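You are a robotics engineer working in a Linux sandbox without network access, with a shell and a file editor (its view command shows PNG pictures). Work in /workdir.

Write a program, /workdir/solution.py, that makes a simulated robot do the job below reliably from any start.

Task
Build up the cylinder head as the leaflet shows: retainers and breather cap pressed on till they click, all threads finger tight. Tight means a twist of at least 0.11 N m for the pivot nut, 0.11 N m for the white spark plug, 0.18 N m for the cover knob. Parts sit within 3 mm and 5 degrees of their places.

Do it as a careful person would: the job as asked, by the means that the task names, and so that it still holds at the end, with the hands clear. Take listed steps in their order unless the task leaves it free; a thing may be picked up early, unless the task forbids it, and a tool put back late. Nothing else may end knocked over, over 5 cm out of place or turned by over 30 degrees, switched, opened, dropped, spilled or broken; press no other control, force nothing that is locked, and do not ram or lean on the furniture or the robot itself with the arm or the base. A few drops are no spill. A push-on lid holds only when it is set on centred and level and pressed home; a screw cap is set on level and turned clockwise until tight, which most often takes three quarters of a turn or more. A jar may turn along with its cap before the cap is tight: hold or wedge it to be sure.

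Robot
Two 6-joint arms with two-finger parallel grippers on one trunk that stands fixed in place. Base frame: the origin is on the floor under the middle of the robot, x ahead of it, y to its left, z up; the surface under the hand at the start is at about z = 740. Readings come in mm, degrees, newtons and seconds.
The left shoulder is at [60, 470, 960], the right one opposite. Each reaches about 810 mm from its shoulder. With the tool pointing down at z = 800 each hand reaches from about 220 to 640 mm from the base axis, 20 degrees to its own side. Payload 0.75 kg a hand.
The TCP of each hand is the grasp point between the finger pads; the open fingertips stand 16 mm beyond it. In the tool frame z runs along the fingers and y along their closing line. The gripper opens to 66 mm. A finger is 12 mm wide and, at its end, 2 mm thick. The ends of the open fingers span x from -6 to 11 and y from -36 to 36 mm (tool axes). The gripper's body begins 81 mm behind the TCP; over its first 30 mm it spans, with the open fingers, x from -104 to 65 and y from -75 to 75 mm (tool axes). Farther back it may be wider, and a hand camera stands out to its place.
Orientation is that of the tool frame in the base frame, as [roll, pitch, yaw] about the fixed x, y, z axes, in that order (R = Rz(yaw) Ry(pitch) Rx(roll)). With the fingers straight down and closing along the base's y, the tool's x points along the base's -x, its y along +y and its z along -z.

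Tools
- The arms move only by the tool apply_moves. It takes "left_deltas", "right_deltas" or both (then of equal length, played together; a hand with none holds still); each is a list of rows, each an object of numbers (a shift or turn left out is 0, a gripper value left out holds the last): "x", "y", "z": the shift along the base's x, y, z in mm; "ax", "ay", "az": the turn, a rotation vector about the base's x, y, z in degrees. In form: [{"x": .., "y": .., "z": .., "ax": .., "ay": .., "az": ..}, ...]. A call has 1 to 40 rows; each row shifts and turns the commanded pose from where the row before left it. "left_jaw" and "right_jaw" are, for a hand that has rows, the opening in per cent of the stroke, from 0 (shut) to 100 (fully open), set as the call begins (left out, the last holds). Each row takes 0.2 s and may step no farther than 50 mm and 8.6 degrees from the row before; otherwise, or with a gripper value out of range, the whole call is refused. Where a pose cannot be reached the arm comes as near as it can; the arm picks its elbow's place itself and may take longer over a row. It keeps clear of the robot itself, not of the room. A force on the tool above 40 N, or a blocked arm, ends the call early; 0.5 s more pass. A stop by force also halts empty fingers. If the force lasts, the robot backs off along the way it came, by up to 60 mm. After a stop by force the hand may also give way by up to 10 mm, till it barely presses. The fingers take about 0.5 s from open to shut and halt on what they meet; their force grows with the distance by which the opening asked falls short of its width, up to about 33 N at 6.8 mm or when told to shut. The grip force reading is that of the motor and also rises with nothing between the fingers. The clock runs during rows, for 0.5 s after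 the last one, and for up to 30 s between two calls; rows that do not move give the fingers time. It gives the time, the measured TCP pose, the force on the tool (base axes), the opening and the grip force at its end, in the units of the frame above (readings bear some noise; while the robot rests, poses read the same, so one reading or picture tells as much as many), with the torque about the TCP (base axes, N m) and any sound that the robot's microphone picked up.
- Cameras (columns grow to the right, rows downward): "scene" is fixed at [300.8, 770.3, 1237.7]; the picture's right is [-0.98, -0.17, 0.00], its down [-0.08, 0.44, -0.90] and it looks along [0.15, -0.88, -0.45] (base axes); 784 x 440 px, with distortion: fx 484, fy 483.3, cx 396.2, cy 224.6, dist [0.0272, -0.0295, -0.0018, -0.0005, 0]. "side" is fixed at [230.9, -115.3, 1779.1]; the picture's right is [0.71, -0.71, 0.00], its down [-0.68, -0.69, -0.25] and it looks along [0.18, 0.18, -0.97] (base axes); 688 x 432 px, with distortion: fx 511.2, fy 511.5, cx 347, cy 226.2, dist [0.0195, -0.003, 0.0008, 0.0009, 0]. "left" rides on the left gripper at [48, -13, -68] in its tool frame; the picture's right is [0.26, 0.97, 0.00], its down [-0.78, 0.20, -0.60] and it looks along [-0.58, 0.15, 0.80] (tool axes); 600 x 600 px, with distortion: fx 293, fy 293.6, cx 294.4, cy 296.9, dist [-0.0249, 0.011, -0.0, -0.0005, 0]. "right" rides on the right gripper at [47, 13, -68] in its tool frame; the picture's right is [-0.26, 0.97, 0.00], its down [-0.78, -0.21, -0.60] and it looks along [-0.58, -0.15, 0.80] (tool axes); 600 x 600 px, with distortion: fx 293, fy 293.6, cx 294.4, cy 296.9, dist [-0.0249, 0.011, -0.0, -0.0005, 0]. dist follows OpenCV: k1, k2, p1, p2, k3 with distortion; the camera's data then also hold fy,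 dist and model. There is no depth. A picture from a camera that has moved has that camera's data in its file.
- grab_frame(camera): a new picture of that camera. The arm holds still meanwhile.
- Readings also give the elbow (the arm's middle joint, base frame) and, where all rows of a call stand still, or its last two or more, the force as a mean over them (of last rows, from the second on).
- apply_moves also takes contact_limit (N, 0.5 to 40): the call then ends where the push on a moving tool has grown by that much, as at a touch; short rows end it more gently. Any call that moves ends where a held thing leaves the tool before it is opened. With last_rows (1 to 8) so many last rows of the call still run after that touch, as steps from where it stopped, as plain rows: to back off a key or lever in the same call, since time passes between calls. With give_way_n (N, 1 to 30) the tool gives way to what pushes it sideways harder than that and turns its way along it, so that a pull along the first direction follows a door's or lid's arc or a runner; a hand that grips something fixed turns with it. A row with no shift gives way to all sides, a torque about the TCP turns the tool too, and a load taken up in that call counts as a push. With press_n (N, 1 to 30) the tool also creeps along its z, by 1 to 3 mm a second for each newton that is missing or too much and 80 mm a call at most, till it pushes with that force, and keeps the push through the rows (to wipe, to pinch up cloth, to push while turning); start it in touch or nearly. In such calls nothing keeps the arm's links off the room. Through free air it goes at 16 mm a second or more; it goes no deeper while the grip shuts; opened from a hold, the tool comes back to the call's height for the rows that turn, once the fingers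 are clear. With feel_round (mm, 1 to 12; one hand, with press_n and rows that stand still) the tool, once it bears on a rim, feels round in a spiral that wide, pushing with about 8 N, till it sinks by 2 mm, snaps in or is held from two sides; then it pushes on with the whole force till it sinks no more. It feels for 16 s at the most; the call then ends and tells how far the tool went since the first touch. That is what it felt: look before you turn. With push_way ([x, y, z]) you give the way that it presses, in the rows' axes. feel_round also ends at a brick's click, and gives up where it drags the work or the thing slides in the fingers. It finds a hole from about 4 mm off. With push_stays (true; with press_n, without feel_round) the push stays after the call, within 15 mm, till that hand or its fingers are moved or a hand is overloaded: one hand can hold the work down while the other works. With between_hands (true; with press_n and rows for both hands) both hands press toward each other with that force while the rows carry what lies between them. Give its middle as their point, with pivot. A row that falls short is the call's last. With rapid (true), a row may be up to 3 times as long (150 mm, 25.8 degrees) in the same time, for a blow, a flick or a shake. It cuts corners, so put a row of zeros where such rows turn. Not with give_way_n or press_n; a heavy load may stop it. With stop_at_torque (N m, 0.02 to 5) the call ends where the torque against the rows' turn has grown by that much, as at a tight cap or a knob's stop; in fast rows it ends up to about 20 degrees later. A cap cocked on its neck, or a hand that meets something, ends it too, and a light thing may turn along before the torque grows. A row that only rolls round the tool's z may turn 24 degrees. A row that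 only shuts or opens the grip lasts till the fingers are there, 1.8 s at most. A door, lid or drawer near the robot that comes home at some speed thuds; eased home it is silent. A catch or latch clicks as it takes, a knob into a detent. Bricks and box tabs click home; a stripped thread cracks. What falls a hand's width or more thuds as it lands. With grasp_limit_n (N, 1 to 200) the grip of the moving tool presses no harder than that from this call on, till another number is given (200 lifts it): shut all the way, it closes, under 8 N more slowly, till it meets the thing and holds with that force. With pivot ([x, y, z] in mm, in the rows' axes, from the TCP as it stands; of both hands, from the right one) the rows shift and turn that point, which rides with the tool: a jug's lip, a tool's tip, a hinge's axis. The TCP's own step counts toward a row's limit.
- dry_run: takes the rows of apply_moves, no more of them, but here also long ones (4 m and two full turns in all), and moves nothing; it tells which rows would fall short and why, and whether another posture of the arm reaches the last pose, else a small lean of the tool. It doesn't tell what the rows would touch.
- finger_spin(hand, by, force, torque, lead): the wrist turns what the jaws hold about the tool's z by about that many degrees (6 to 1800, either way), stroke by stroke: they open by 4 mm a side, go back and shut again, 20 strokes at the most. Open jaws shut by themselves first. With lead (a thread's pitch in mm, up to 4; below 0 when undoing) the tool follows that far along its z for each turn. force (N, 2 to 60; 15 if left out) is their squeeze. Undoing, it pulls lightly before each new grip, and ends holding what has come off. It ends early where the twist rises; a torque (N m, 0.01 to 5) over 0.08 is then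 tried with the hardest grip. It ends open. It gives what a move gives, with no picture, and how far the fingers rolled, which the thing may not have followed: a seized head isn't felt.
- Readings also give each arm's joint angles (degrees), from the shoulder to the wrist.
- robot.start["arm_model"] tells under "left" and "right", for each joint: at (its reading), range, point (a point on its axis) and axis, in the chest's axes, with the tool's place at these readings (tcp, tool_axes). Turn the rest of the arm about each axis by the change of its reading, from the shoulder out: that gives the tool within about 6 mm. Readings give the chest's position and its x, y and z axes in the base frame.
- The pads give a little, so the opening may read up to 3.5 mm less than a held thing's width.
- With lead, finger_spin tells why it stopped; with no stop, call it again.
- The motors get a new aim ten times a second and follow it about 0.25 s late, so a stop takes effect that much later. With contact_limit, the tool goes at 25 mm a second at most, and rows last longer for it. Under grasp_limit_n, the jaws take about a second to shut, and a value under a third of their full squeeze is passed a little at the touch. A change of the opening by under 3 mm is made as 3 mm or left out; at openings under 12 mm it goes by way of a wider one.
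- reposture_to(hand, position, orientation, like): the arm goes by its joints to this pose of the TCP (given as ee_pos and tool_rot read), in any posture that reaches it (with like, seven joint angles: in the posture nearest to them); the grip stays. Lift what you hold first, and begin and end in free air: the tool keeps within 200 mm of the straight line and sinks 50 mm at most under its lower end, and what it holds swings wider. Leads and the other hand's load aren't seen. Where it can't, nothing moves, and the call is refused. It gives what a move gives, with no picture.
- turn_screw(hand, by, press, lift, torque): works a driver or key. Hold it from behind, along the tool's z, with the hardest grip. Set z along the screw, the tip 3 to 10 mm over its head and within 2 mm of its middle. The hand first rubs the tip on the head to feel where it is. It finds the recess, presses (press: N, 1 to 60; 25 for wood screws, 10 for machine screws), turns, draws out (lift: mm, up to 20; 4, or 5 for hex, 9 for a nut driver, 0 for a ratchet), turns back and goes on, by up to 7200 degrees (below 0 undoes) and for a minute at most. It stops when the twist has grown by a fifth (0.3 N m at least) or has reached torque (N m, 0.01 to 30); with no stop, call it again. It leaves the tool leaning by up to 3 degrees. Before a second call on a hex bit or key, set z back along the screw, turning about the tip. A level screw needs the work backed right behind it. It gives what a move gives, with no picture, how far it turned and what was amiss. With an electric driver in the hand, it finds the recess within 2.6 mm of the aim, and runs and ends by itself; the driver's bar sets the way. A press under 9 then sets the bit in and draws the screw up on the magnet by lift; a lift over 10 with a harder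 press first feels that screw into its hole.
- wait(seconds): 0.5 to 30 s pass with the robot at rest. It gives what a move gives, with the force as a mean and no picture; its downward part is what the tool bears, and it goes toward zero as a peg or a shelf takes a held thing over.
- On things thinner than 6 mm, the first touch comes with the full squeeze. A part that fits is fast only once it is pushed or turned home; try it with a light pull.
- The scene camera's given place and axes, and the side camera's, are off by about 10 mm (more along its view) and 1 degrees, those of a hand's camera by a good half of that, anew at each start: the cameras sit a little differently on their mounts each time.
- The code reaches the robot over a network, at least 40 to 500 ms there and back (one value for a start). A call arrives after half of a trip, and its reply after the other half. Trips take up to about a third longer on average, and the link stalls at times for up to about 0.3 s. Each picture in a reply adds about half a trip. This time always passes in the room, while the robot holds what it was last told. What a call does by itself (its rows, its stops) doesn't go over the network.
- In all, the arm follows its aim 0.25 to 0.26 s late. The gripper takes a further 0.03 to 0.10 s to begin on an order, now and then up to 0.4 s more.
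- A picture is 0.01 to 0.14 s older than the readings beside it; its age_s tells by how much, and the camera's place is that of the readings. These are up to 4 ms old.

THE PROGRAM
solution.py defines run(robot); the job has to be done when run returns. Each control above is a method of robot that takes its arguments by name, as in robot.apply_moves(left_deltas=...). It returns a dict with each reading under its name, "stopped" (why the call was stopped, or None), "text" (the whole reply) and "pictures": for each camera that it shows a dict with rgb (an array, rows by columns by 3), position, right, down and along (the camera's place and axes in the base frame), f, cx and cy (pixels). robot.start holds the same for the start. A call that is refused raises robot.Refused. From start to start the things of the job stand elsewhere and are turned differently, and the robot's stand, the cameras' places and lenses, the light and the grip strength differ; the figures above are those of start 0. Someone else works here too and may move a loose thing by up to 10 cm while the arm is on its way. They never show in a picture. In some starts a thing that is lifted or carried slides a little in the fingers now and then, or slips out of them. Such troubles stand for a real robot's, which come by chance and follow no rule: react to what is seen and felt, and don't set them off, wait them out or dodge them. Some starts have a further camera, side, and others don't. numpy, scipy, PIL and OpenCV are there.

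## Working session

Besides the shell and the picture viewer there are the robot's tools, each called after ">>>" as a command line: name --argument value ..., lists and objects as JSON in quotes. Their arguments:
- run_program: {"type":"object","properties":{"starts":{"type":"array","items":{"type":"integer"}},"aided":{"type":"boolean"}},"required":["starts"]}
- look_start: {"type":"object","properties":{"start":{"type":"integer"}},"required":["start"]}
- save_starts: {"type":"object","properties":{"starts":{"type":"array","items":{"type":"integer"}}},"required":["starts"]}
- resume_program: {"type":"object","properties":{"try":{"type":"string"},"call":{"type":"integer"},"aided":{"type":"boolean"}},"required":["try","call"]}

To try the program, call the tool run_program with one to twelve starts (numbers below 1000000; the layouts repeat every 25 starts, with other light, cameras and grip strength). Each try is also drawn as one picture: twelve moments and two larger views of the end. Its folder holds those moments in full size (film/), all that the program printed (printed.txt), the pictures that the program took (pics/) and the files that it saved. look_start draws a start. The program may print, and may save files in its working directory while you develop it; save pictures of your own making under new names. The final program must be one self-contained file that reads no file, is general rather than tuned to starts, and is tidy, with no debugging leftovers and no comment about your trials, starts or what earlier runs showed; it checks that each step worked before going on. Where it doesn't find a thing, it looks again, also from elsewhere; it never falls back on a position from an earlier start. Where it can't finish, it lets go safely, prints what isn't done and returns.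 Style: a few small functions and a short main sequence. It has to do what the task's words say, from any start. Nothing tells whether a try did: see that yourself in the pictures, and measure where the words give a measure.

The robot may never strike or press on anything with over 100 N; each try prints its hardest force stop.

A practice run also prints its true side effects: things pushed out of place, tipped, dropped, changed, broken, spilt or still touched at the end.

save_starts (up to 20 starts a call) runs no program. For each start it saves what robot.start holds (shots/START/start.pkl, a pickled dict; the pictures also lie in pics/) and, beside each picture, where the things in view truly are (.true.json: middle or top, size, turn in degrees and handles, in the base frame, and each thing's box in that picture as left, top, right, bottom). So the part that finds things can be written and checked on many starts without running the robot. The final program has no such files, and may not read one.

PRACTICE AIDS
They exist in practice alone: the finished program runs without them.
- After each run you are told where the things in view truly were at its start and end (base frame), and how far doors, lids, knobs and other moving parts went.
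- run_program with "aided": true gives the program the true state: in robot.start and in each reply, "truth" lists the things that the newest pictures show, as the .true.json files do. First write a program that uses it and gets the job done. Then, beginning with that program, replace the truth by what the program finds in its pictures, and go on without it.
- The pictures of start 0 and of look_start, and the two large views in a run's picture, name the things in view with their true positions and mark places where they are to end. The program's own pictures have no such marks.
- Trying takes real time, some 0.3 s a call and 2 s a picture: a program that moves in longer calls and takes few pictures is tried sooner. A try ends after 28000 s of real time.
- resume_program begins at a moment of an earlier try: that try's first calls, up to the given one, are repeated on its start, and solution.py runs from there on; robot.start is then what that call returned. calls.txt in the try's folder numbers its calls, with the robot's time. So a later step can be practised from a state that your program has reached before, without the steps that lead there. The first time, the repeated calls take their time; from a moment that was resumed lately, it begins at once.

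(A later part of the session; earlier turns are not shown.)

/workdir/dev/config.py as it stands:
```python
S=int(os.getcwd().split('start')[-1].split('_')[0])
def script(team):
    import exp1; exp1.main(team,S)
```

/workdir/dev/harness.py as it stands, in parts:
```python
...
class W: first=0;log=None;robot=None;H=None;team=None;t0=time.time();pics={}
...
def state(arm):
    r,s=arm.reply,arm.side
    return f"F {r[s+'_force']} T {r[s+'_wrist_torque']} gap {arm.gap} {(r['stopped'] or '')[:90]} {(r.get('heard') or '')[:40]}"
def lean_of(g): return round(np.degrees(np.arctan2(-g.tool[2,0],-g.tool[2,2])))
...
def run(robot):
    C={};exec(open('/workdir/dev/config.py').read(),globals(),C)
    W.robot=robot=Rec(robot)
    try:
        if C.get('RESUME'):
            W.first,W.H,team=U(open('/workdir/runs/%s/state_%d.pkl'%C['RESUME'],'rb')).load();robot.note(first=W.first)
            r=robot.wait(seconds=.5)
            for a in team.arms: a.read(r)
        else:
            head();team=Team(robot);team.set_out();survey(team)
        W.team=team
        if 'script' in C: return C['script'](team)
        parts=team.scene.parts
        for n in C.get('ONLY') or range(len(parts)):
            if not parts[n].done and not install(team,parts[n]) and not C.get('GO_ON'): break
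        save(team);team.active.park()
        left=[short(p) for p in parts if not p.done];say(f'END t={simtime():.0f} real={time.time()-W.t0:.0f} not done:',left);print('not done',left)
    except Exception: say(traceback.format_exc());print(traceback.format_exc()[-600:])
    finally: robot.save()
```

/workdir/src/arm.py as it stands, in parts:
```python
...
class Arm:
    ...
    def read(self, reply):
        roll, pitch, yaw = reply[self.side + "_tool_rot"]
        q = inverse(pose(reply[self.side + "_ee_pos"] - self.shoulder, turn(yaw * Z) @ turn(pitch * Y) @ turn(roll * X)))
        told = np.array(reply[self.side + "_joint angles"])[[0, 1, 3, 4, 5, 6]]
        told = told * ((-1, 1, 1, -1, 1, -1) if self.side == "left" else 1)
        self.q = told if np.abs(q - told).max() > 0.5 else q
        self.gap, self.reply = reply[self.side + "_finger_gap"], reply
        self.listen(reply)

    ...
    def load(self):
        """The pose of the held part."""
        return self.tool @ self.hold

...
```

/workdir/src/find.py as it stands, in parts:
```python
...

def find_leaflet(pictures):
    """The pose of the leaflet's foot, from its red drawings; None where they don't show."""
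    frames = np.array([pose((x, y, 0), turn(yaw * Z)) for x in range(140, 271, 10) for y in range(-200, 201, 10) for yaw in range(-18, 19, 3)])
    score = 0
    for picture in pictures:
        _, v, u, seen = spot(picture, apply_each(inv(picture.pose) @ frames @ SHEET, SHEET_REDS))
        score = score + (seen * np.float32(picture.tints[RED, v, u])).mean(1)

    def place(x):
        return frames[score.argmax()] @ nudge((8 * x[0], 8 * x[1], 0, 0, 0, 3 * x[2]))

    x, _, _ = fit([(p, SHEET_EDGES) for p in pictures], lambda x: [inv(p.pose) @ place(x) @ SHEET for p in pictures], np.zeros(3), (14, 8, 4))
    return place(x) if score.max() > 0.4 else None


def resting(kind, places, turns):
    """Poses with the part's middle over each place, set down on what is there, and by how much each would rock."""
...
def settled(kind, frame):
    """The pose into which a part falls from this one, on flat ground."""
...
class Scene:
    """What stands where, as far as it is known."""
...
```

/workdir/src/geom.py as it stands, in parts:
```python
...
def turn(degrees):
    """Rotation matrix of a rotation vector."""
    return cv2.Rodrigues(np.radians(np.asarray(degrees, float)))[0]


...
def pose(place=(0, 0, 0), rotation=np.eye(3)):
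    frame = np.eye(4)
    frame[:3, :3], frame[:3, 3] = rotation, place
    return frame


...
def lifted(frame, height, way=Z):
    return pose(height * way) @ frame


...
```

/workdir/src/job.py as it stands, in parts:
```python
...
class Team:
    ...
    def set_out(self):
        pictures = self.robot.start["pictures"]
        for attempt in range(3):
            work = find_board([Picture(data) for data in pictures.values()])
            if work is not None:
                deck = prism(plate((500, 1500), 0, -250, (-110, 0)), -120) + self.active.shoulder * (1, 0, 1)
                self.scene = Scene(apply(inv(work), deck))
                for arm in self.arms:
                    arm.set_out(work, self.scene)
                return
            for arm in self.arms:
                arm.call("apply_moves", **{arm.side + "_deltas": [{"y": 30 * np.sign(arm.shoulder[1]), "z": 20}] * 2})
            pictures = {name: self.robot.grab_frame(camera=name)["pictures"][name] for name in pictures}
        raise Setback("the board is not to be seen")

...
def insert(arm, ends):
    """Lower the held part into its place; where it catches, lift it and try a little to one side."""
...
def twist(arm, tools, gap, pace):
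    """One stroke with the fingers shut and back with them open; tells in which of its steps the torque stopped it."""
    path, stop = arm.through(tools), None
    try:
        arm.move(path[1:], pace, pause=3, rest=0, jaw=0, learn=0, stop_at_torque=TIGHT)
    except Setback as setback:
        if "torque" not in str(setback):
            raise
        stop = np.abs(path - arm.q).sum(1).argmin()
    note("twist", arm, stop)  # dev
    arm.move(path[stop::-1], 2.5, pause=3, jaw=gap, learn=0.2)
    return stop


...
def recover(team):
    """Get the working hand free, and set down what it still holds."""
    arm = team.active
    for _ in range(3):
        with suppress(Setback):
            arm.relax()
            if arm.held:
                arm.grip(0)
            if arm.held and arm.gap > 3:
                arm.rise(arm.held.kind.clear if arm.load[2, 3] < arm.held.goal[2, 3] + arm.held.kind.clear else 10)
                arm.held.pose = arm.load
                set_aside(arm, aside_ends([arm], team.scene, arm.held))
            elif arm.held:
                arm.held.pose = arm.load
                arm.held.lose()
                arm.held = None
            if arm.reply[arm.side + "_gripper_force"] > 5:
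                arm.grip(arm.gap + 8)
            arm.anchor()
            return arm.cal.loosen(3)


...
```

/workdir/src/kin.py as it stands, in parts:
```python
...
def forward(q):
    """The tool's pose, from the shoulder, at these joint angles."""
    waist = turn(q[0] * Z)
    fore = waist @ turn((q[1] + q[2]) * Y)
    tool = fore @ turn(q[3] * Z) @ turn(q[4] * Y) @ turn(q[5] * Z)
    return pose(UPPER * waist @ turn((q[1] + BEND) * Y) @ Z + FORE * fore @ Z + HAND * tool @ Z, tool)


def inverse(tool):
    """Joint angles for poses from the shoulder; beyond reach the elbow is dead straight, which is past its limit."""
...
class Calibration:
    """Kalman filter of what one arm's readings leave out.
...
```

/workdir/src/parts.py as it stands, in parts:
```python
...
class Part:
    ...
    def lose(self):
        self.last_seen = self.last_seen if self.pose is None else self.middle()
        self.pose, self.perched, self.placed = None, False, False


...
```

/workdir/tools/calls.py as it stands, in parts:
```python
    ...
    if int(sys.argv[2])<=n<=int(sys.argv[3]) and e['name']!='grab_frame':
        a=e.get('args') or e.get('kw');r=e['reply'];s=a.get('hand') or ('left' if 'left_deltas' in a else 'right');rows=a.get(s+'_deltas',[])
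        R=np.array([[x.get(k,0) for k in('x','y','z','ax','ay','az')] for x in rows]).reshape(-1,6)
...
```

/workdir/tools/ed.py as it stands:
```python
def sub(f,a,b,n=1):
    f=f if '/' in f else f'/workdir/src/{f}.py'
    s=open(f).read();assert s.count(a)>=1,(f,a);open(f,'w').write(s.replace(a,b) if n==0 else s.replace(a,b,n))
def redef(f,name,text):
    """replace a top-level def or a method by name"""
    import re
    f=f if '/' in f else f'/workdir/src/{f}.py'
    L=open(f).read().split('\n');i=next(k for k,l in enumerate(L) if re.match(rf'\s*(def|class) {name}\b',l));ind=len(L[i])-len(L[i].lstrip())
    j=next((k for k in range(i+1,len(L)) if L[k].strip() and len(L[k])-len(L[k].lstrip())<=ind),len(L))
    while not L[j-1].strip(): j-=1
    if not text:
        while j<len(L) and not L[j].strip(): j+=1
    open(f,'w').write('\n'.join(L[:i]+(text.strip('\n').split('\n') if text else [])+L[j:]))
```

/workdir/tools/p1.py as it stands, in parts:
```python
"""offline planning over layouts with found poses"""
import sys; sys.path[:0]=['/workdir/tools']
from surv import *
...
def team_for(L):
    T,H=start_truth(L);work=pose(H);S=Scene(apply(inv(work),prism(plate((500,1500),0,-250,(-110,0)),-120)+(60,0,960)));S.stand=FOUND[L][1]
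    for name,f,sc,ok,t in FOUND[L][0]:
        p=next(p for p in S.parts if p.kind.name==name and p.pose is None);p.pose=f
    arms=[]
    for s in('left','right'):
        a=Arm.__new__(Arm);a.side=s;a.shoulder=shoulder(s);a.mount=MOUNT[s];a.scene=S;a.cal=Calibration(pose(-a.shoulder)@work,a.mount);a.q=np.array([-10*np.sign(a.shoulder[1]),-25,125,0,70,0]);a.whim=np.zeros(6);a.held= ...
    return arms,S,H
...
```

>>> run_program --starts '[50,51,54,52,53,61]' --aided true

```text
start 50: the program ran to its end; ended at 42 s after 24 calls; force stops 0; side effects: none; picture: runs/024_start50/film.png
truly, at the start (base frame, mm): valve spring middle [377.0, 51.0, 761.0], turned 42.0 degrees; push rod middle [585.0, 150.0, 797.0], turned -90.0 degrees; rocker arm middle [531.0, 201.0, 757.0], turned 89.0 degrees; valve spring middle [347.0, -70.0, 761.0], turned -115.0 degrees; push rod middle [585.0, 200.0, 797.0], turned -90.0 degrees; rocker arm middle [489.0, 112.0, 757.0], turned 104.0 degrees; cork gasket middle [430.0, -165.0, 760.0], turned -90.0 degrees; rocker cover middle [414.0, -323.0, 783.0], turned -71.0 degrees; spring retainer middle [525.0, 166.0, 754.0], turned 105.0 degrees; pivot nut middle [433.0, 325.0, 757.0], turned 11.0 degrees; spring retainer middle [622.0, 161.0, 754.0], turned 93.0 degrees; pivot nut middle [336.0, 242.0, 757.0], turned -148.0 degrees; white spark plug middle [636.0, -130.0, 761.0], turned 70.0 degrees; cover knob middle [545.0, -220.0, 759.0], turned -65.0 degrees; breather cap middle [625.0, -234.0, 759.0], turned -119.0 degrees; cylinder head middle [505.0, 0.0, 824.0], turned -90.0 degrees
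truly, at the end (base frame, mm): valve spring middle [377.0, 51.0, 761.0], turned 42.0 degrees; push rod middle [585.0, 150.0, 797.0], turned -90.0 degrees; rocker arm middle [531.0, 201.0, 757.0], turned 89.0 degrees; valve spring middle [347.0, -70.0, 761.0], turned -115.0 degrees; push rod middle [585.0, 200.0, 797.0], turned -90.0 degrees; rocker arm middle [489.0, 112.0, 757.0], turned 104.0 degrees; cork gasket middle [430.0, -165.0, 760.0], turned -90.0 degrees; rocker cover middle [414.0, -323.0, 783.0], turned -71.0 degrees; spring retainer middle [525.0, 166.0, 754.0], turned 105.0 degrees; pivot nut middle [433.0, 325.0, 757.0], turned 11.0 degrees; spring retainer middle [622.0, 161.0, 754.0], turned 93.0 degrees; pivot nut middle [336.0, 242.0, 757.0], turned -148.0 degrees; white spark plug middle [636.0, -130.0, 761.0], turned 70.0 degrees; cover knob middle [545.0, -220.0, 759.0], turned -65.0 degrees; breather cap middle [625.0, -234.0, 759.0], turned -119.0 degrees; cylinder head middle [505.0, 0.0, 824.0], turned -90.0 degrees
Traceback (most recent call last):
  File "/workdir/dev/harness.py", line 88, in run
    if 'script' in C: return C['script'](team)
                             ~~~~~~~~~~~^^^^^^
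  File "<string>", line 3, in script
NameError: name 'S' is not defined

start 51: the program ran to its end; ended at 51 s after 24 calls; force stops 0; side effects: none; picture: runs/024_start51/film.png
truly, at the start (base frame, mm): valve spring middle [342.0, -79.0, 761.0], turned -61.0 degrees; push rod middle [535.0, 0.0, 797.0], turned -90.0 degrees; rocker arm middle [480.0, 33.0, 757.0], turned -19.0 degrees; valve spring middle [383.0, 8.0, 761.0], turned 124.0 degrees; push rod middle [535.0, 50.0, 797.0], turned -90.0 degrees; rocker arm middle [574.0, -28.0, 757.0], turned -156.0 degrees; cork gasket middle [380.0, -315.0, 760.0], turned -90.0 degrees; rocker cover middle [503.0, -463.0, 783.0], turned 162.0 degrees; spring retainer middle [348.0, -178.0, 754.0], turned -79.0 degrees; pivot nut middle [416.0, 175.0, 757.0], turned -73.0 degrees; spring retainer middle [472.0, -38.0, 754.0], turned 139.0 degrees; pivot nut middle [360.0, 220.0, 750.0], turned -87.0 degrees; white spark plug middle [514.0, -264.0, 761.0], turned -52.0 degrees; cover knob middle [581.0, -227.0, 755.0], turned -4.0 degrees; breather cap middle [454.0, -262.0, 759.0], turned -102.0 degrees; cylinder head middle [455.0, -150.0, 824.0], turned -90.0 degrees
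truly, at the end (base frame, mm): valve spring middle [342.0, -79.0, 761.0], turned -61.0 degrees; push rod middle [535.0, 0.0, 797.0], turned -90.0 degrees; rocker arm middle [480.0, 33.0, 757.0], turned -19.0 degrees; valve spring middle [383.0, 8.0, 761.0], turned 124.0 degrees; push rod middle [535.0, 50.0, 797.0], turned -90.0 degrees; rocker arm middle [574.0, -28.0, 757.0], turned -156.0 degrees; cork gasket middle [380.0, -315.0, 760.0], turned -90.0 degrees; rocker cover middle [503.0, -463.0, 783.0], turned 162.0 degrees; spring retainer middle [348.0, -178.0, 754.0], turned -79.0 degrees; pivot nut middle [416.0, 175.0, 757.0], turned -73.0 degrees; spring retainer middle [472.0, -38.0, 754.0], turned 139.0 degrees; pivot nut middle [360.0, 220.0, 750.0], turned -87.0 degrees; white spark plug middle [514.0, -264.0, 761.0], turned -52.0 degrees; cover knob middle [581.0, -227.0, 755.0], turned -4.0 degrees; breather cap middle [454.0, -262.0, 759.0], turned -102.0 degrees; cylinder head middle [455.0, -150.0, 824.0], turned -90.0 degrees
Traceback (most recent call last):
  File "/workdir/dev/harness.py", line 88, in run
    if 'script' in C: return C['script'](team)
                             ~~~~~~~~~~~^^^^^^
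  File "<string>", line 3, in script
NameError: name 'S' is not defined

start 54: the program ran to its end; ended at 41 s after 24 calls; force stops 0; side effects: none; picture: runs/024_start54/film.png
truly, at the start (base frame, mm): valve spring middle [359.0, -83.0, 761.0], turned -116.0 degrees; push rod middle [585.0, 0.0, 797.0], turned -90.0 degrees; rocker arm middle [549.0, 68.0, 757.0], turned 162.0 degrees; valve spring middle [415.0, 68.0, 761.0], turned -159.0 degrees; push rod middle [585.0, 50.0, 797.0], turned -90.0 degrees; rocker arm middle [475.0, -33.0, 757.0], turned 89.0 degrees; cork gasket middle [430.0, -315.0, 760.0], turned -90.0 degrees; rocker cover middle [482.0, -499.0, 783.0], turned 75.0 degrees; spring retainer middle [380.0, -147.0, 754.0], turned 97.0 degrees; pivot nut middle [384.0, 175.0, 757.0], turned -26.0 degrees; spring retainer middle [615.0, 12.0, 754.0], turned 79.0 degrees; pivot nut middle [451.0, 100.0, 757.0], turned -114.0 degrees; white spark plug middle [618.0, -317.0, 761.0], turned -173.0 degrees; cover knob middle [612.0, -217.0, 762.0], turned -36.0 degrees; breather cap middle [507.0, -287.0, 760.0], turned -57.0 degrees; cylinder head middle [505.0, -150.0, 824.0], turned -90.0 degrees
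truly, at the end (base frame, mm): valve spring middle [359.0, -83.0, 761.0], turned -116.0 degrees; push rod middle [585.0, 0.0, 797.0], turned -90.0 degrees; rocker arm middle [549.0, 68.0, 757.0], turned 162.0 degrees; valve spring middle [415.0, 68.0, 761.0], turned -159.0 degrees; push rod middle [585.0, 50.0, 797.0], turned -90.0 degrees; rocker arm middle [475.0, -33.0, 757.0], turned 89.0 degrees; cork gasket middle [430.0, -315.0, 760.0], turned -90.0 degrees; rocker cover middle [482.0, -499.0, 783.0], turned 75.0 degrees; spring retainer middle [380.0, -147.0, 754.0], turned 97.0 degrees; pivot nut middle [384.0, 175.0, 757.0], turned -26.0 degrees; spring retainer middle [615.0, 12.0, 754.0], turned 79.0 degrees; pivot nut middle [451.0, 100.0, 757.0], turned -114.0 degrees; white spark plug middle [618.0, -317.0, 761.0], turned -173.0 degrees; cover knob middle [612.0, -217.0, 762.0], turned -36.0 degrees; breather cap middle [507.0, -287.0, 760.0], turned -57.0 degrees; cylinder head middle [505.0, -150.0, 824.0], turned -90.0 degrees
Traceback (most recent call last):
  File "/workdir/dev/harness.py", line 88, in run
    if 'script' in C: return C['script'](team)
                             ~~~~~~~~~~~^^^^^^
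  File "<string>", line 3, in script
NameError: name 'S' is not defined

start 52: the program ran to its end; ended at 41 s after 24 calls; force stops 0; side effects: none; picture: runs/024_start52/film.png
truly, at the start (base frame, mm): valve spring middle [291.0, -74.0, 761.0], turned -88.0 degrees; push rod middle [535.0, -50.0, 797.0], turned -90.0 degrees; rocker arm middle [308.0, -217.0, 757.0], turned 149.0 degrees; valve spring middle [330.0, 0.0, 761.0], turned -90.0 degrees; push rod middle [535.0, 0.0, 797.0], turned -90.0 degrees; rocker arm middle [485.0, 1.0, 757.0], turned 177.0 degrees; cork gasket middle [380.0, -365.0, 760.0], turned -90.0 degrees; rocker cover middle [473.0, -508.0, 783.0], turned -73.0 degrees; spring retainer middle [437.0, -49.0, 754.0], turned 28.0 degrees; pivot nut middle [328.0, 151.0, 757.0], turned 143.0 degrees; spring retainer middle [439.0, -90.0, 754.0], turned -21.0 degrees; pivot nut middle [362.0, 159.0, 757.0], turned -85.0 degrees; white spark plug middle [597.0, -358.0, 750.0], turned -14.0 degrees; cover knob middle [590.0, -274.0, 755.0], turned -8.0 degrees; breather cap middle [580.0, -147.0, 759.0], turned -73.0 degrees; cylinder head middle [455.0, -200.0, 824.0], turned -90.0 degrees
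truly, at the end (base frame, mm): valve spring middle [291.0, -74.0, 761.0], turned -88.0 degrees; push rod middle [535.0, -50.0, 797.0], turned -90.0 degrees; rocker arm middle [308.0, -217.0, 757.0], turned 149.0 degrees; valve spring middle [330.0, 0.0, 761.0], turned -90.0 degrees; push rod middle [535.0, 0.0, 797.0], turned -90.0 degrees; rocker arm middle [485.0, 1.0, 757.0], turned 177.0 degrees; cork gasket middle [380.0, -365.0, 760.0], turned -90.0 degrees; rocker cover middle [473.0, -508.0, 783.0], turned -73.0 degrees; spring retainer middle [437.0, -49.0, 754.0], turned 28.0 degrees; pivot nut middle [328.0, 151.0, 757.0], turned 143.0 degrees; spring retainer middle [439.0, -90.0, 754.0], turned -21.0 degrees; pivot nut middle [362.0, 159.0, 757.0], turned -85.0 degrees; white spark plug middle [597.0, -358.0, 750.0], turned -14.0 degrees; cover knob middle [590.0, -274.0, 755.0], turned -8.0 degrees; breather cap middle [580.0, -147.0, 759.0], turned -73.0 degrees; cylinder head middle [455.0, -200.0, 824.0], turned -90.0 degrees
Traceback (most recent call last):
  File "/workdir/dev/harness.py", line 88, in run
    if 'script' in C: return C['script'](team)
                             ~~~~~~~~~~~^^^^^^
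  File "<string>", line 3, in script
NameError: name 'S' is not defined

start 53: the program ran to its end; ended at 56 s after 24 calls; force stops 0; side effects: none; picture: runs/024_start53/film.png
truly, at the start (base frame, mm): valve spring middle [290.0, 207.0, 761.0], turned 69.0 degrees; push rod middle [485.0, 250.0, 797.0], turned -90.0 degrees; rocker arm middle [533.0, 294.0, 756.0], turned -118.0 degrees; valve spring middle [275.0, 22.0, 761.0], turned -178.0 degrees; push rod middle [485.0, 300.0, 797.0], turned -90.0 degrees; rocker arm middle [371.0, 252.0, 757.0], turned -163.0 degrees; cork gasket middle [330.0, -65.0, 760.0], turned -90.0 degrees; rocker cover middle [338.0, -186.0, 783.0], turned 1.0 degrees; spring retainer middle [258.0, 97.0, 754.0], turned 1.0 degrees; pivot nut middle [375.0, 358.0, 757.0], turned 20.0 degrees; spring retainer middle [452.0, 244.0, 754.0], turned -170.0 degrees; pivot nut middle [462.0, 412.0, 757.0], turned 70.0 degrees; white spark plug middle [541.0, -4.0, 751.0], turned -5.0 degrees; cover knob middle [536.0, -147.0, 753.0], turned -127.0 degrees; breather cap middle [553.0, 64.0, 749.0], turned -3.0 degrees; cylinder head middle [405.0, 100.0, 824.0], turned -90.0 degrees
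truly, at the end (base frame, mm): valve spring middle [290.0, 207.0, 761.0], turned 69.0 degrees; push rod middle [485.0, 250.0, 797.0], turned -90.0 degrees; rocker arm middle [533.0, 294.0, 756.0], turned -118.0 degrees; valve spring middle [275.0, 22.0, 761.0], turned -178.0 degrees; push rod middle [485.0, 300.0, 797.0], turned -90.0 degrees; rocker arm middle [371.0, 252.0, 757.0], turned -163.0 degrees; cork gasket middle [330.0, -65.0, 760.0], turned -90.0 degrees; rocker cover middle [338.0, -186.0, 783.0], turned 1.0 degrees; spring retainer middle [258.0, 97.0, 754.0], turned 1.0 degrees; pivot nut middle [375.0, 358.0, 757.0], turned 20.0 degrees; spring retainer middle [452.0, 244.0, 754.0], turned -170.0 degrees; pivot nut middle [462.0, 412.0, 757.0], turned 70.0 degrees; white spark plug middle [541.0, -4.0, 751.0], turned -5.0 degrees; cover knob middle [536.0, -147.0, 753.0], turned -127.0 degrees; breather cap middle [553.0, 64.0, 749.0], turned -3.0 degrees; cylinder head middle [405.0, 100.0, 824.0], turned -90.0 degrees
Traceback (most recent call last):
  File "/workdir/dev/harness.py", line 88, in run
    if 'script' in C: return C['script'](team)
                             ~~~~~~~~~~~^^^^^^
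  File "<string>", line 3, in script
NameError: name 'S' is not defined

start 61: the program ran to its end; ended at 39 s after 24 calls; force stops 0; side effects: none; picture: runs/024_start61/film.png
truly, at the start (base frame, mm): valve spring middle [299.0, -95.0, 761.0], turned -171.0 degrees; push rod middle [485.0, -50.0, 797.0], turned -90.0 degrees; rocker arm middle [372.0, -14.0, 757.0], turned 74.0 degrees; valve spring middle [473.0, -83.0, 761.0], turned 131.0 degrees; push rod middle [485.0, 0.0, 797.0], turned -90.0 degrees; rocker arm middle [443.0, 9.0, 757.0], turned 38.0 degrees; cork gasket middle [330.0, -365.0, 760.0], turned -90.0 degrees; rocker cover middle [474.0, -520.0, 783.0], turned 115.0 degrees; spring retainer middle [340.0, -79.0, 754.0], turned 22.0 degrees; pivot nut middle [387.0, 147.0, 757.0], turned 45.0 degrees; spring retainer middle [287.0, -249.0, 754.0], turned -178.0 degrees; pivot nut middle [362.0, 66.0, 757.0], turned 84.0 degrees; white spark plug middle [550.0, -207.0, 750.0], turned 48.0 degrees; cover knob middle [550.0, -351.0, 749.0], turned 15.0 degrees; breather cap middle [426.0, -408.0, 759.0], turned -53.0 degrees; cylinder head middle [405.0, -200.0, 824.0], turned -90.0 degrees
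truly, at the end (base frame, mm): valve spring middle [299.0, -95.0, 761.0], turned -171.0 degrees; push rod middle [485.0, -50.0, 797.0], turned -90.0 degrees; rocker arm middle [372.0, -14.0, 757.0], turned 74.0 degrees; valve spring middle [473.0, -83.0, 761.0], turned 131.0 degrees; push rod middle [485.0, 0.0, 797.0], turned -90.0 degrees; rocker arm middle [443.0, 9.0, 757.0], turned 38.0 degrees; cork gasket middle [330.0, -365.0, 760.0], turned -90.0 degrees; rocker cover middle [474.0, -520.0, 783.0], turned 115.0 degrees; spring retainer middle [340.0, -79.0, 754.0], turned 22.0 degrees; pivot nut middle [387.0, 147.0, 757.0], turned 45.0 degrees; spring retainer middle [287.0, -249.0, 754.0], turned -178.0 degrees; pivot nut middle [362.0, 66.0, 757.0], turned 84.0 degrees; white spark plug middle [550.0, -207.0, 750.0], turned 48.0 degrees; cover knob middle [550.0, -351.0, 749.0], turned 15.0 degrees; breather cap middle [426.0, -408.0, 759.0], turned -53.0 degrees; cylinder head middle [405.0, -200.0, 824.0], turned -90.0 degrees
Traceback (most recent call last):
  File "/workdir/dev/harness.py", line 88, in run
    if 'script' in C: return C['script'](team)
                             ~~~~~~~~~~~^^^^^^
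  File "<string>", line 3, in script
NameError: name 'S' is not defined
```

```bash
cd /workdir && python3 - <<'E'
import sys; sys.path[:0]=['tools']
from ed import *
sub('dev/harness.py',"C={};exec(open('/workdir/dev/config.py').read(),globals(),C)","C=dict(globals());exec(open('/workdir/dev/config.py').read(),C)")
E
cat > tools/stub.py <<'E'
"""stub.py S [fail rate]: run the dev harness on a kinematic stand-in with faked sight, to catch slips in the code"""
import sys,os; sys.path[:0]=['/workdir/tools','/workdir/dev']
import p1,harness,job,find,arm as armmod,kin,plan
from harness import *
S=int(sys.argv[1]);RATE=float(sys.argv[2]) if len(sys.argv)>2 else 0;L=S%25;rng=np.random.default_rng(S)
os.makedirs(f'/tmp/stub/x_start{S}',exist_ok=True);os.chdir(f'/tmp/stub/x_start{S}')
ARMS,SCENE,H=p1.team_for(L);START=pickle.load(open(f'/workdir/shots/{L}/start.pkl','rb'))
bad=lambda k=1: rng.random()<RATE*k
class Fake:
    class Refused(Exception): pass
    def __init__(s):
        s.start=START;s.t=0;s.sh={a.side:a.shoulder for a in ARMS};s.gap={a.side:66. for a in ARMS};s.cmd={};s.q={};s.width=0
        for h in s.sh:
            r,p,y=START[h+'_tool_rot'];s.cmd[h]=pose(START[h+'_ee_pos']-s.sh[h],turn(y*Z)@turn(p*Y)@turn(r*X));s.q[h]=inverse(s.cmd[h])
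    def reply(s,stop=None,heard=None):
        r=dict(stopped=stop,heard=heard,time_s=s.t,text='')
        for h,q in s.q.items():
            T=forward(q);r[h+'_ee_pos']=T[:3,3]+s.sh[h];r[h+'_tool_rot']=Rotation.from_matrix(T[:3,:3]).as_euler('xyz',degrees=True)
            r[h+'_joint angles']=list(np.insert(q*((-1,1,1,-1,1,-1) if h=='left' else 1),2,0));r[h+'_finger_gap']=s.gap[h];r[h+'_gripper_force']=0;r[h+'_force']=r[h+'_wrist_torque']=[0,0,0]
        return r
    def settle(s,h):
        q=inverse(s.cmd[h]);q=q-sag(q);d=q-s.q[h];s.q[h]=np.clip(s.q[h]+np.sign(d)*np.maximum(np.abs(d)-SLACK,0),*LIMITS.T)
    def reposture_to(s,hand,position,orientation,like):
        s.cmd[hand]=pose(position-s.sh[hand],Rotation.from_euler('xyz',orientation,degrees=True).as_matrix());s.settle(hand);s.t+=1.5;return s.reply()
    def wait(s,seconds): return s.reply()
    def apply_moves(s,**k):
        h='left' if 'left_deltas' in k else 'right';rows=k[h+'_deltas'];assert 1<=len(rows)<=40;m=3 if k.get('rapid') else 1;stop=heard=None
        for r in rows:
            v=np.array([r.get(c,0) for c in('x','y','z','ax','ay','az')])
            if norm(v[:3])>50*m or norm(v[3:])>8.6*m: print('REFUSED',v);raise s.Refused('row too long')
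        fr=sys._getframe();names=[]
        while fr: names.append(fr.f_code.co_name);loc=fr;s.__dict__.setdefault('F',{})[fr.f_code.co_name]=fr.f_locals;fr=fr.f_back
        if h+'_jaw' in k:
            g=k[h+'_jaw']*.66;a=next(a for a in W.team.arms if a.side==h) if W.team else None
            s.gap[h]=g if g>0 else (0 if bad() else s.F['take']['grasp'].width-1) if 'take' in names else s.gap[h] if a and a.held else 8 if 'pull' in ' '.join(names) or 'drag' in names else 0
        if 'stop_at_torque' in k and 'tighten' in names and (s.F['tighten']['part'].pose-s.F['tighten']['part'].goal)[2,3]<.1: rows=rows[:5];stop='the torque grew by the amount asked'
        if 'press' in names and s.F['press'].get('force',0)>=17 and 'rise' not in names and 'relax' not in names and not bad(3): heard='snap'
        if bad(.1): rows=rows[:len(rows)//2];stop='the force on the tool passed its limit'
        for r in rows:
            v=np.array([r.get(c,0) for c in('x','y','z','ax','ay','az')]);s.cmd[h]=pose(s.cmd[h][:3,3]+v[:3],turn(v[3:])@s.cmd[h][:3,:3]);s.settle(h)
        s.t+=.2*len(rows)+.7;return s.reply(stop,heard)
    def grab_frame(s,camera):
        d=dict(START['pictures'][camera])
        if camera in s.q:
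            T=pose(s.sh[camera])@forward(s.q[camera])@next(a.mount for a in ARMS if a.side==camera);d.update(position=T[:3,3],right=T[:3,0],down=T[:3,1],along=T[:3,2])
        s.t+=.5;return dict(pictures={camera:d},stopped=None)
def patch(name,f):
    for m in(job,find,armmod,plan,harness):
        if hasattr(m,name): setattr(m,name,f)
patch('find_board',lambda p:pose(H))
patch('refit',lambda kind,frame,*a,**k:(frame,.2 if bad(.3) else .85))
patch('track',lambda kind,frame,*a,**k:(lifted(frame,6),.6,True) if bad(.4) else (frame,.85,False))
Calibration.learn=lambda *a,**k:.9
def place_leaflet(s,p):
    if not s.leaflet_found: s.stand,s.leaflet_found=SCENE.stand,True
def locate(s,parts,*a,**k):
    for p in parts:
        n=s.parts.index(p);f=SCENE.parts[n].pose if p.pose is None else p.pose
        if p.pose is None and p.last_seen is not None and p.kind is ROD: f=resting(ROD,np.array([[-130.,100]]),LYING[None])[0][0]
        p.lose()
        if not bad() and f is not None: p.pose=settled(p.kind,f) if f is not SCENE.parts[n].pose else f
Scene.place_leaflet,Scene.locate,Scene.shows=place_leaflet,locate,lambda *a:not bad()
harness.run(Fake());print(open('log.txt').read().splitlines()[-1])
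E
for s in 50 51 52; do OMP_NUM_THREADS=1 python3 tools/stub.py $s 2>&1 | tail -8; done; tail -20 /tmp/stub/x_start50/log.txt | cut -c1-200
```

```text
48 end 0.9 [ 58.7 -68.    0. ] tilt 0.0 yaw 0 None
44 end 0.9 [0.4 0.5 0. ] tilt 0.0 yaw 0 None
    if S==52: nut(team,(1,0,0))
              ~~~^^^^^^^^^^^^^^
  File "/workdir/dev/exp1.py", line 27, in nut
    part=team.scene.parts[8];part.goal=pose((18,-20 if W.H[1]<-30 else 20,138.6))
                                                       ~~~^^^
TypeError: 'NoneType' object is not subscriptable


24     cap [ 110.4 -229.     8.3] tilt 88.7 yaw 150 0.00
24 drag left [ 17.5  21.3 149.5] tilt 153.0 yaw 110 [-40.1  49.2  47.2 -15.   60.6  34.6]
33 gripped F [0, 0, 0] T [0, 0, 0] gap 8   None
34   pulled [-19.6  -1.2   0.2] push [0. 0. 0. 0. 0. 0.] err [ 0.   0.  -0.1  0.  -0.   0.1] F [0, 0, 0] T [0, 0, 0] gap 8  
35   pulled [-40.1   0.   -0.1] push [ 0.   0.  -0.   0.  -0.   0.1] err [ 0.   0.  -0.   0.   0.   0.1] F [0, 0, 0] T [0, 0, 0] gap 8  
35  relaxed [-40.1   0.   -0. ] F [0, 0, 0] T [0, 0, 0] gap 8  
36  seen 0.9 [-40.1   0.    0. ] tilt 0.0 yaw 0 None pad [ 18.6  19.7 140.6]
37   pulled [20.6 -1.   0.1] push [0. 0. 0. 0. 0. 0.] err [ 0.   0.  -0.1 -0.   0.   0.1] F [0, 0, 0] T [0, 0, 0] gap 8  
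38   pulled [39.8 -0.1 -0. ] push [ 0.   0.  -0.  -0.   0.   0.1] err [ 0.   0.  -0.   0.1 -0.   0.1] F [0, 0, 0] T [0, 0, 0] gap 8  
38  relaxed [39.8 -0.1 -0. ] F [0, 0, 0] T [0, 0, 0] gap 8  
39  seen 0.9 [39.8 -0.1  0. ] tilt 0.0 yaw 0 None pad [ 18.3  19.5 140.6]
40   pulled [-13.   12.7   0.4] push [0. 0. 0. 0. 0. 0.] err [ 0.   0.  -0.1  0.  -0.   0.1] F [0, 0, 0] T [0, 0, 0] gap 8  
41   pulled [-28.2  28.   -0.1] push [ 0.   0.  -0.   0.  -0.   0.1] err [ 0.   0.  -0.   0.  -0.   0.1] F [0, 0, 0] T [0, 0, 0] gap 8  
41  relaxed [-28.2  28.   -0. ] F [0, 0, 0] T [0, 0, 0] gap 8  
42  seen 0.9 [-28.2  28.    0. ] tilt 0.0 yaw 0 None pad [ 18.   19.3 140.5]
43   pulled [-14.3  19.2   0.4] push [0. 0. 0. 0. 0. 0.] err [ 0.   0.  -0.1  0.  -0.   0.1] F [0, 0, 0] T [0, 0, 0] gap 8  
44   pulled [-30.2  40.   -0.1] push [ 0.   0.  -0.   0.  -0.   0.1] err [ 0.   0.  -0.   0.   0.   0.1] F [0, 0, 0] T [0, 0, 0] gap 8  
44  relaxed [-30.2  40.   -0. ] F [0, 0, 0] T [0, 0, 0] gap 8  
45  seen 0.9 [-30.2  40.    0. ] tilt 0.0 yaw 0 None pad [ 17.8  19.  140.4]
48 end 0.9 [ 58.7 -68.    0. ] tilt 0.0 yaw 0 None
```

```bash
cd /workdir && sed -i 's/^harness.run(Fake())/W.H=H;harness.run(Fake())/' tools/stub.py && for s in 52 53 61 54; do OMP_NUM_THREADS=1 python3 tools/stub.py $s 2>&1 | tail -4 | cut -c1-200; done
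```

```text
113  inspect 0.85 True [ 18.  -20.  146.6] tilt 0.0 yaw 60 |unseen
114  inspect 0.85 True [ 18.   20.  146.6] tilt 0.0 yaw -60 |unseen
130  inspect 0.85 True [ 18.  -20.  146.6] tilt 0.0 yaw -30 |unseen
44 end 0.9 [0.1 0.1 0. ] tilt 0.0 yaw 0 None
```

>>> run_program --starts '[50,51,54,52,53,61]' --aided true

```text
start 50: the program ran to its end; ended at 123 s after 68 calls; force stops 0; side effects: none; picture: runs/025_start50/film.png
truly, at the start (base frame, mm): valve spring middle [377.0, 51.0, 761.0], turned 42.0 degrees; push rod middle [585.0, 150.0, 797.0], turned -90.0 degrees; rocker arm middle [531.0, 201.0, 757.0], turned 89.0 degrees; valve spring middle [347.0, -70.0, 761.0], turned -115.0 degrees; push rod middle [585.0, 200.0, 797.0], turned -90.0 degrees; rocker arm middle [489.0, 112.0, 757.0], turned 104.0 degrees; cork gasket middle [430.0, -165.0, 760.0], turned -90.0 degrees; rocker cover middle [414.0, -323.0, 783.0], turned -71.0 degrees; spring retainer middle [525.0, 166.0, 754.0], turned 105.0 degrees; pivot nut middle [433.0, 325.0, 757.0], turned 11.0 degrees; spring retainer middle [622.0, 161.0, 754.0], turned 93.0 degrees; pivot nut middle [336.0, 242.0, 757.0], turned -148.0 degrees; white spark plug middle [636.0, -130.0, 761.0], turned 70.0 degrees; cover knob middle [545.0, -220.0, 759.0], turned -65.0 degrees; breather cap middle [625.0, -234.0, 759.0], turned -119.0 degrees; cylinder head middle [505.0, 0.0, 824.0], turned -90.0 degrees
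truly, at the end (base frame, mm): valve spring middle [309.0, 101.0, 761.0], turned 46.0 degrees; push rod middle [511.0, 211.0, 797.0], turned -86.0 degrees; rocker arm middle [455.0, 259.0, 757.0], turned 92.0 degrees; valve spring middle [286.0, -22.0, 761.0], turned -112.0 degrees; push rod middle [508.0, 261.0, 797.0], turned -87.0 degrees; rocker arm middle [417.0, 168.0, 757.0], turned 107.0 degrees; cork gasket middle [374.0, -112.0, 760.0], turned -87.0 degrees; rocker cover middle [367.0, -271.0, 783.0], turned -67.0 degrees; spring retainer middle [451.0, 224.0, 754.0], turned 109.0 degrees; pivot nut middle [350.0, 378.0, 757.0], turned 15.0 degrees; spring retainer middle [548.0, 224.0, 754.0], turned 96.0 degrees; pivot nut middle [258.0, 290.0, 757.0], turned -145.0 degrees; white spark plug middle [577.0, -66.0, 761.0], turned 73.0 degrees; cover knob middle [492.0, -161.0, 759.0], turned -64.0 degrees; breather cap middle [574.0, -170.0, 759.0], turned -105.0 degrees; cylinder head middle [439.0, 59.0, 824.0], turned -86.0 degrees

start 51: the program ran to its end; ended at 106 s after 46 calls; force stops 1, the hardest at 40 N; side effects: none; picture: runs/025_start51/film.png
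truly, at the start (base frame, mm): valve spring middle [342.0, -79.0, 761.0], turned -61.0 degrees; push rod middle [535.0, 0.0, 797.0], turned -90.0 degrees; rocker arm middle [480.0, 33.0, 757.0], turned -19.0 degrees; valve spring middle [383.0, 8.0, 761.0], turned 124.0 degrees; push rod middle [535.0, 50.0, 797.0], turned -90.0 degrees; rocker arm middle [574.0, -28.0, 757.0], turned -156.0 degrees; cork gasket middle [380.0, -315.0, 760.0], turned -90.0 degrees; rocker cover middle [503.0, -463.0, 783.0], turned 162.0 degrees; spring retainer middle [348.0, -178.0, 754.0], turned -79.0 degrees; pivot nut middle [416.0, 175.0, 757.0], turned -73.0 degrees; spring retainer middle [472.0, -38.0, 754.0], turned 139.0 degrees; pivot nut middle [360.0, 220.0, 750.0], turned -87.0 degrees; white spark plug middle [514.0, -264.0, 761.0], turned -52.0 degrees; cover knob middle [581.0, -227.0, 755.0], turned -4.0 degrees; breather cap middle [454.0, -262.0, 759.0], turned -102.0 degrees; cylinder head middle [455.0, -150.0, 824.0], turned -90.0 degrees
truly, at the end (base frame, mm): valve spring middle [344.0, -75.0, 761.0], turned -61.0 degrees; push rod middle [538.0, 4.0, 797.0], turned -90.0 degrees; rocker arm middle [483.0, 37.0, 757.0], turned -19.0 degrees; valve spring middle [386.0, 12.0, 761.0], turned 124.0 degrees; push rod middle [538.0, 54.0, 797.0], turned -90.0 degrees; rocker arm middle [577.0, -24.0, 757.0], turned -156.0 degrees; cork gasket middle [382.0, -311.0, 760.0], turned -90.0 degrees; rocker cover middle [505.0, -459.0, 783.0], turned 161.0 degrees; spring retainer middle [350.0, -174.0, 754.0], turned -79.0 degrees; pivot nut middle [419.0, 179.0, 757.0], turned -73.0 degrees; spring retainer middle [475.0, -34.0, 754.0], turned 139.0 degrees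; pivot nut middle [362.0, 222.0, 746.0], turned -76.0 degrees; white spark plug middle [517.0, -260.0, 761.0], turned -52.0 degrees; cover knob middle [584.0, -223.0, 755.0], turned -4.0 degrees; breather cap middle [457.0, -258.0, 760.0], turned -103.0 degrees; cylinder head middle [457.0, -145.0, 824.0], turned -90.0 degrees

start 54: the program ran to its end; ended at 104 s after 57 calls; force stops 0; side effects: none; picture: runs/025_start54/film.png
truly, at the start (base frame, mm): valve spring middle [359.0, -83.0, 761.0], turned -116.0 degrees; push rod middle [585.0, 0.0, 797.0], turned -90.0 degrees; rocker arm middle [549.0, 68.0, 757.0], turned 162.0 degrees; valve spring middle [415.0, 68.0, 761.0], turned -159.0 degrees; push rod middle [585.0, 50.0, 797.0], turned -90.0 degrees; rocker arm middle [475.0, -33.0, 757.0], turned 89.0 degrees; cork gasket middle [430.0, -315.0, 760.0], turned -90.0 degrees; rocker cover middle [482.0, -499.0, 783.0], turned 75.0 degrees; spring retainer middle [380.0, -147.0, 754.0], turned 97.0 degrees; pivot nut middle [384.0, 175.0, 757.0], turned -26.0 degrees; spring retainer middle [615.0, 12.0, 754.0], turned 79.0 degrees; pivot nut middle [451.0, 100.0, 757.0], turned -114.0 degrees; white spark plug middle [618.0, -317.0, 761.0], turned -173.0 degrees; cover knob middle [612.0, -217.0, 762.0], turned -36.0 degrees; breather cap middle [507.0, -287.0, 760.0], turned -57.0 degrees; cylinder head middle [505.0, -150.0, 824.0], turned -90.0 degrees
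truly, at the end (base frame, mm): valve spring middle [331.0, -88.0, 761.0], turned -118.0 degrees; push rod middle [559.0, -12.0, 797.0], turned -92.0 degrees; rocker arm middle [526.0, 57.0, 757.0], turned 160.0 degrees; valve spring middle [392.0, 61.0, 761.0], turned -161.0 degrees; push rod middle [561.0, 38.0, 797.0], turned -92.0 degrees; rocker arm middle [448.0, -42.0, 757.0], turned 87.0 degrees; cork gasket middle [394.0, -322.0, 760.0], turned -92.0 degrees; rocker cover middle [440.0, -508.0, 783.0], turned 73.0 degrees; spring retainer middle [349.0, -152.0, 754.0], turned 95.0 degrees; pivot nut middle [365.0, 169.0, 757.0], turned -28.0 degrees; spring retainer middle [590.0, -1.0, 754.0], turned 77.0 degrees; pivot nut middle [429.0, 92.0, 757.0], turned -116.0 degrees; white spark plug middle [582.0, -330.0, 761.0], turned -175.0 degrees; cover knob middle [606.0, -219.0, 754.0], turned -86.0 degrees; breather cap middle [472.0, -296.0, 760.0], turned -59.0 degrees; cylinder head middle [474.0, -160.0, 824.0], turned -92.0 degrees

start 52: the program ran to its end; ended at 214 s after 170 calls; force stops 0; side effects: none; picture: runs/025_start52/film.png
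truly, at the start (base frame, mm): valve spring middle [291.0, -74.0, 761.0], turned -88.0 degrees; push rod middle [535.0, -50.0, 797.0], turned -90.0 degrees; rocker arm middle [308.0, -217.0, 757.0], turned 149.0 degrees; valve spring middle [330.0, 0.0, 761.0], turned -90.0 degrees; push rod middle [535.0, 0.0, 797.0], turned -90.0 degrees; rocker arm middle [485.0, 1.0, 757.0], turned 177.0 degrees; cork gasket middle [380.0, -365.0, 760.0], turned -90.0 degrees; rocker cover middle [473.0, -508.0, 783.0], turned -73.0 degrees; spring retainer middle [437.0, -49.0, 754.0], turned 28.0 degrees; pivot nut middle [328.0, 151.0, 757.0], turned 143.0 degrees; spring retainer middle [439.0, -90.0, 754.0], turned -21.0 degrees; pivot nut middle [362.0, 159.0, 757.0], turned -85.0 degrees; white spark plug middle [597.0, -358.0, 750.0], turned -14.0 degrees; cover knob middle [590.0, -274.0, 755.0], turned -8.0 degrees; breather cap middle [580.0, -147.0, 759.0], turned -73.0 degrees; cylinder head middle [455.0, -200.0, 824.0], turned -90.0 degrees
truly, at the end (base frame, mm): valve spring middle [291.0, -74.0, 761.0], turned -88.0 degrees; push rod middle [535.0, -50.0, 797.0], turned -90.0 degrees; rocker arm middle [308.0, -217.0, 757.0], turned 149.0 degrees; valve spring middle [330.0, 0.0, 761.0], turned -90.0 degrees; push rod middle [535.0, 0.0, 797.0], turned -90.0 degrees; rocker arm middle [485.0, 1.0, 757.0], turned 177.0 degrees; cork gasket middle [380.0, -365.0, 760.0], turned -90.0 degrees; rocker cover middle [473.0, -508.0, 783.0], turned -73.0 degrees; spring retainer middle [437.0, -49.0, 754.0], turned 28.0 degrees; pivot nut middle [447.0, -340.0, 758.0], turned 179.0 degrees; spring retainer middle [439.0, -90.0, 754.0], turned -21.0 degrees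; pivot nut middle [362.0, 159.0, 757.0], turned -85.0 degrees; white spark plug middle [597.0, -358.0, 750.0], turned -14.0 degrees; cover knob middle [590.0, -274.0, 755.0], turned -8.0 degrees; breather cap middle [580.0, -147.0, 759.0], turned -73.0 degrees; cylinder head middle [455.0, -200.0, 824.0], turned -90.0 degrees
ess.py", line 88, in run
    if 'script' in C: return C['script'](team)
                             ~~~~~~~~~~~^^^^^^
  File "<string>", line 3, in script
  File "/workdir/dev/exp1.py", line 48, in main
    if S==52: nut(team,(1,0,0))
              ~~~^^^^^^^^^^^^^^
  File "/workdir/dev/exp1.py", line 43, in nut
    let_go(arm,6);inspect(arm,part,about(end[:3,3],-45*Z)@end)
                  ~~~~~~~^^^^^^^^^^^^^^^^^^^^^^^^^^^^^^^^^^^^^
  File "/workdir/src/job.py", line 218, in inspect
    raise Setback("the " + kind.name + " does not sit right")
arm.Setback: the pivot nut does not sit right

start 53: the program ran to its end; ended at 195 s after 109 calls; force stops 0; side effects: none; picture: runs/025_start53/film.png
truly, at the start (base frame, mm): valve spring middle [290.0, 207.0, 761.0], turned 69.0 degrees; push rod middle [485.0, 250.0, 797.0], turned -90.0 degrees; rocker arm middle [533.0, 294.0, 756.0], turned -118.0 degrees; valve spring middle [275.0, 22.0, 761.0], turned -178.0 degrees; push rod middle [485.0, 300.0, 797.0], turned -90.0 degrees; rocker arm middle [371.0, 252.0, 757.0], turned -163.0 degrees; cork gasket middle [330.0, -65.0, 760.0], turned -90.0 degrees; rocker cover middle [338.0, -186.0, 783.0], turned 1.0 degrees; spring retainer middle [258.0, 97.0, 754.0], turned 1.0 degrees; pivot nut middle [375.0, 358.0, 757.0], turned 20.0 degrees; spring retainer middle [452.0, 244.0, 754.0], turned -170.0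 degrees; pivot nut middle [462.0, 412.0, 757.0], turned 70.0 degrees; white spark plug middle [541.0, -4.0, 751.0], turned -5.0 degrees; cover knob middle [536.0, -147.0, 753.0], turned -127.0 degrees; breather cap middle [553.0, 64.0, 749.0], turned -3.0 degrees; cylinder head middle [405.0, 100.0, 824.0], turned -90.0 degrees
truly, at the end (base frame, mm): valve spring middle [290.0, 207.0, 761.0], turned 69.0 degrees; push rod middle [485.0, 250.0, 797.0], turned -90.0 degrees; rocker arm middle [533.0, 294.0, 756.0], turned -118.0 degrees; valve spring middle [275.0, 22.0, 761.0], turned -178.0 degrees; push rod middle [485.0, 300.0, 797.0], turned -90.0 degrees; rocker arm middle [371.0, 252.0, 757.0], turned -163.0 degrees; cork gasket middle [330.0, -65.0, 760.0], turned -90.0 degrees; rocker cover middle [338.0, -186.0, 783.0], turned 1.0 degrees; spring retainer middle [258.0, 97.0, 754.0], turned 1.0 degrees; pivot nut middle [375.0, 358.0, 757.0], turned 21.0 degrees; spring retainer middle [452.0, 244.0, 754.0], turned -170.0 degrees; pivot nut middle [423.0, 120.0, 903.0], turned 1.0 degrees; white spark plug middle [542.0, -4.0, 750.0], turned -5.0 degrees; cover knob middle [537.0, -148.0, 754.0], turned -58.0 degrees; breather cap middle [553.0, 64.0, 749.0], turned -3.0 degrees; cylinder head middle [405.0, 100.0, 824.0], turned -90.0 degrees

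start 61: the program ran to its end; ended at 182 s after 144 calls; force stops 0; side effects: none; picture: runs/025_start61/film.png
truly, at the start (base frame, mm): valve spring middle [299.0, -95.0, 761.0], turned -171.0 degrees; push rod middle [485.0, -50.0, 797.0], turned -90.0 degrees; rocker arm middle [372.0, -14.0, 757.0], turned 74.0 degrees; valve spring middle [473.0, -83.0, 761.0], turned 131.0 degrees; push rod middle [485.0, 0.0, 797.0], turned -90.0 degrees; rocker arm middle [443.0, 9.0, 757.0], turned 38.0 degrees; cork gasket middle [330.0, -365.0, 760.0], turned -90.0 degrees; rocker cover middle [474.0, -520.0, 783.0], turned 115.0 degrees; spring retainer middle [340.0, -79.0, 754.0], turned 22.0 degrees; pivot nut middle [387.0, 147.0, 757.0], turned 45.0 degrees; spring retainer middle [287.0, -249.0, 754.0], turned -178.0 degrees; pivot nut middle [362.0, 66.0, 757.0], turned 84.0 degrees; white spark plug middle [550.0, -207.0, 750.0], turned 48.0 degrees; cover knob middle [550.0, -351.0, 749.0], turned 15.0 degrees; breather cap middle [426.0, -408.0, 759.0], turned -53.0 degrees; cylinder head middle [405.0, -200.0, 824.0], turned -90.0 degrees
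truly, at the end (base frame, mm): valve spring middle [299.0, -95.0, 761.0], turned -171.0 degrees; push rod middle [485.0, -50.0, 797.0], turned -90.0 degrees; rocker arm middle [372.0, -14.0, 757.0], turned 74.0 degrees; valve spring middle [473.0, -83.0, 761.0], turned 131.0 degrees; push rod middle [485.0, 0.0, 797.0], turned -90.0 degrees; rocker arm middle [443.0, 9.0, 757.0], turned 37.0 degrees; cork gasket middle [330.0, -365.0, 760.0], turned -90.0 degrees; rocker cover middle [474.0, -520.0, 783.0], turned 115.0 degrees; spring retainer middle [340.0, -79.0, 754.0], turned 22.0 degrees; pivot nut middle [447.0, -216.0, 854.0], turned -77.0 degrees; spring retainer middle [287.0, -249.0, 754.0], turned -178.0 degrees; pivot nut middle [362.0, 66.0, 757.0], turned 84.0 degrees; white spark plug middle [550.0, -207.0, 750.0], turned 47.0 degrees; cover knob middle [550.0, -351.0, 749.0], turned 15.0 degrees; breather cap middle [426.0, -408.0, 759.0], turned -53.0 degrees; cylinder head middle [405.0, -200.0, 824.0], turned -90.0 degrees
s.py", line 88, in run
    if 'script' in C: return C['script'](team)
                             ~~~~~~~~~~~^^^^^^
  File "<string>", line 3, in script
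  File "/workdir/dev/exp1.py", line 50, in main
    if S==61: nut(team,(-1,0,0))
              ~~~^^^^^^^^^^^^^^^
  File "/workdir/dev/exp1.py", line 43, in nut
    let_go(arm,6);inspect(arm,part,about(end[:3,3],-45*Z)@end)
                  ~~~~~~~^^^^^^^^^^^^^^^^^^^^^^^^^^^^^^^^^^^^^
  File "/workdir/src/job.py", line 218, in inspect
    raise Setback("the " + kind.name + " does not sit right")
arm.Setback: the pivot nut does not sit right
```

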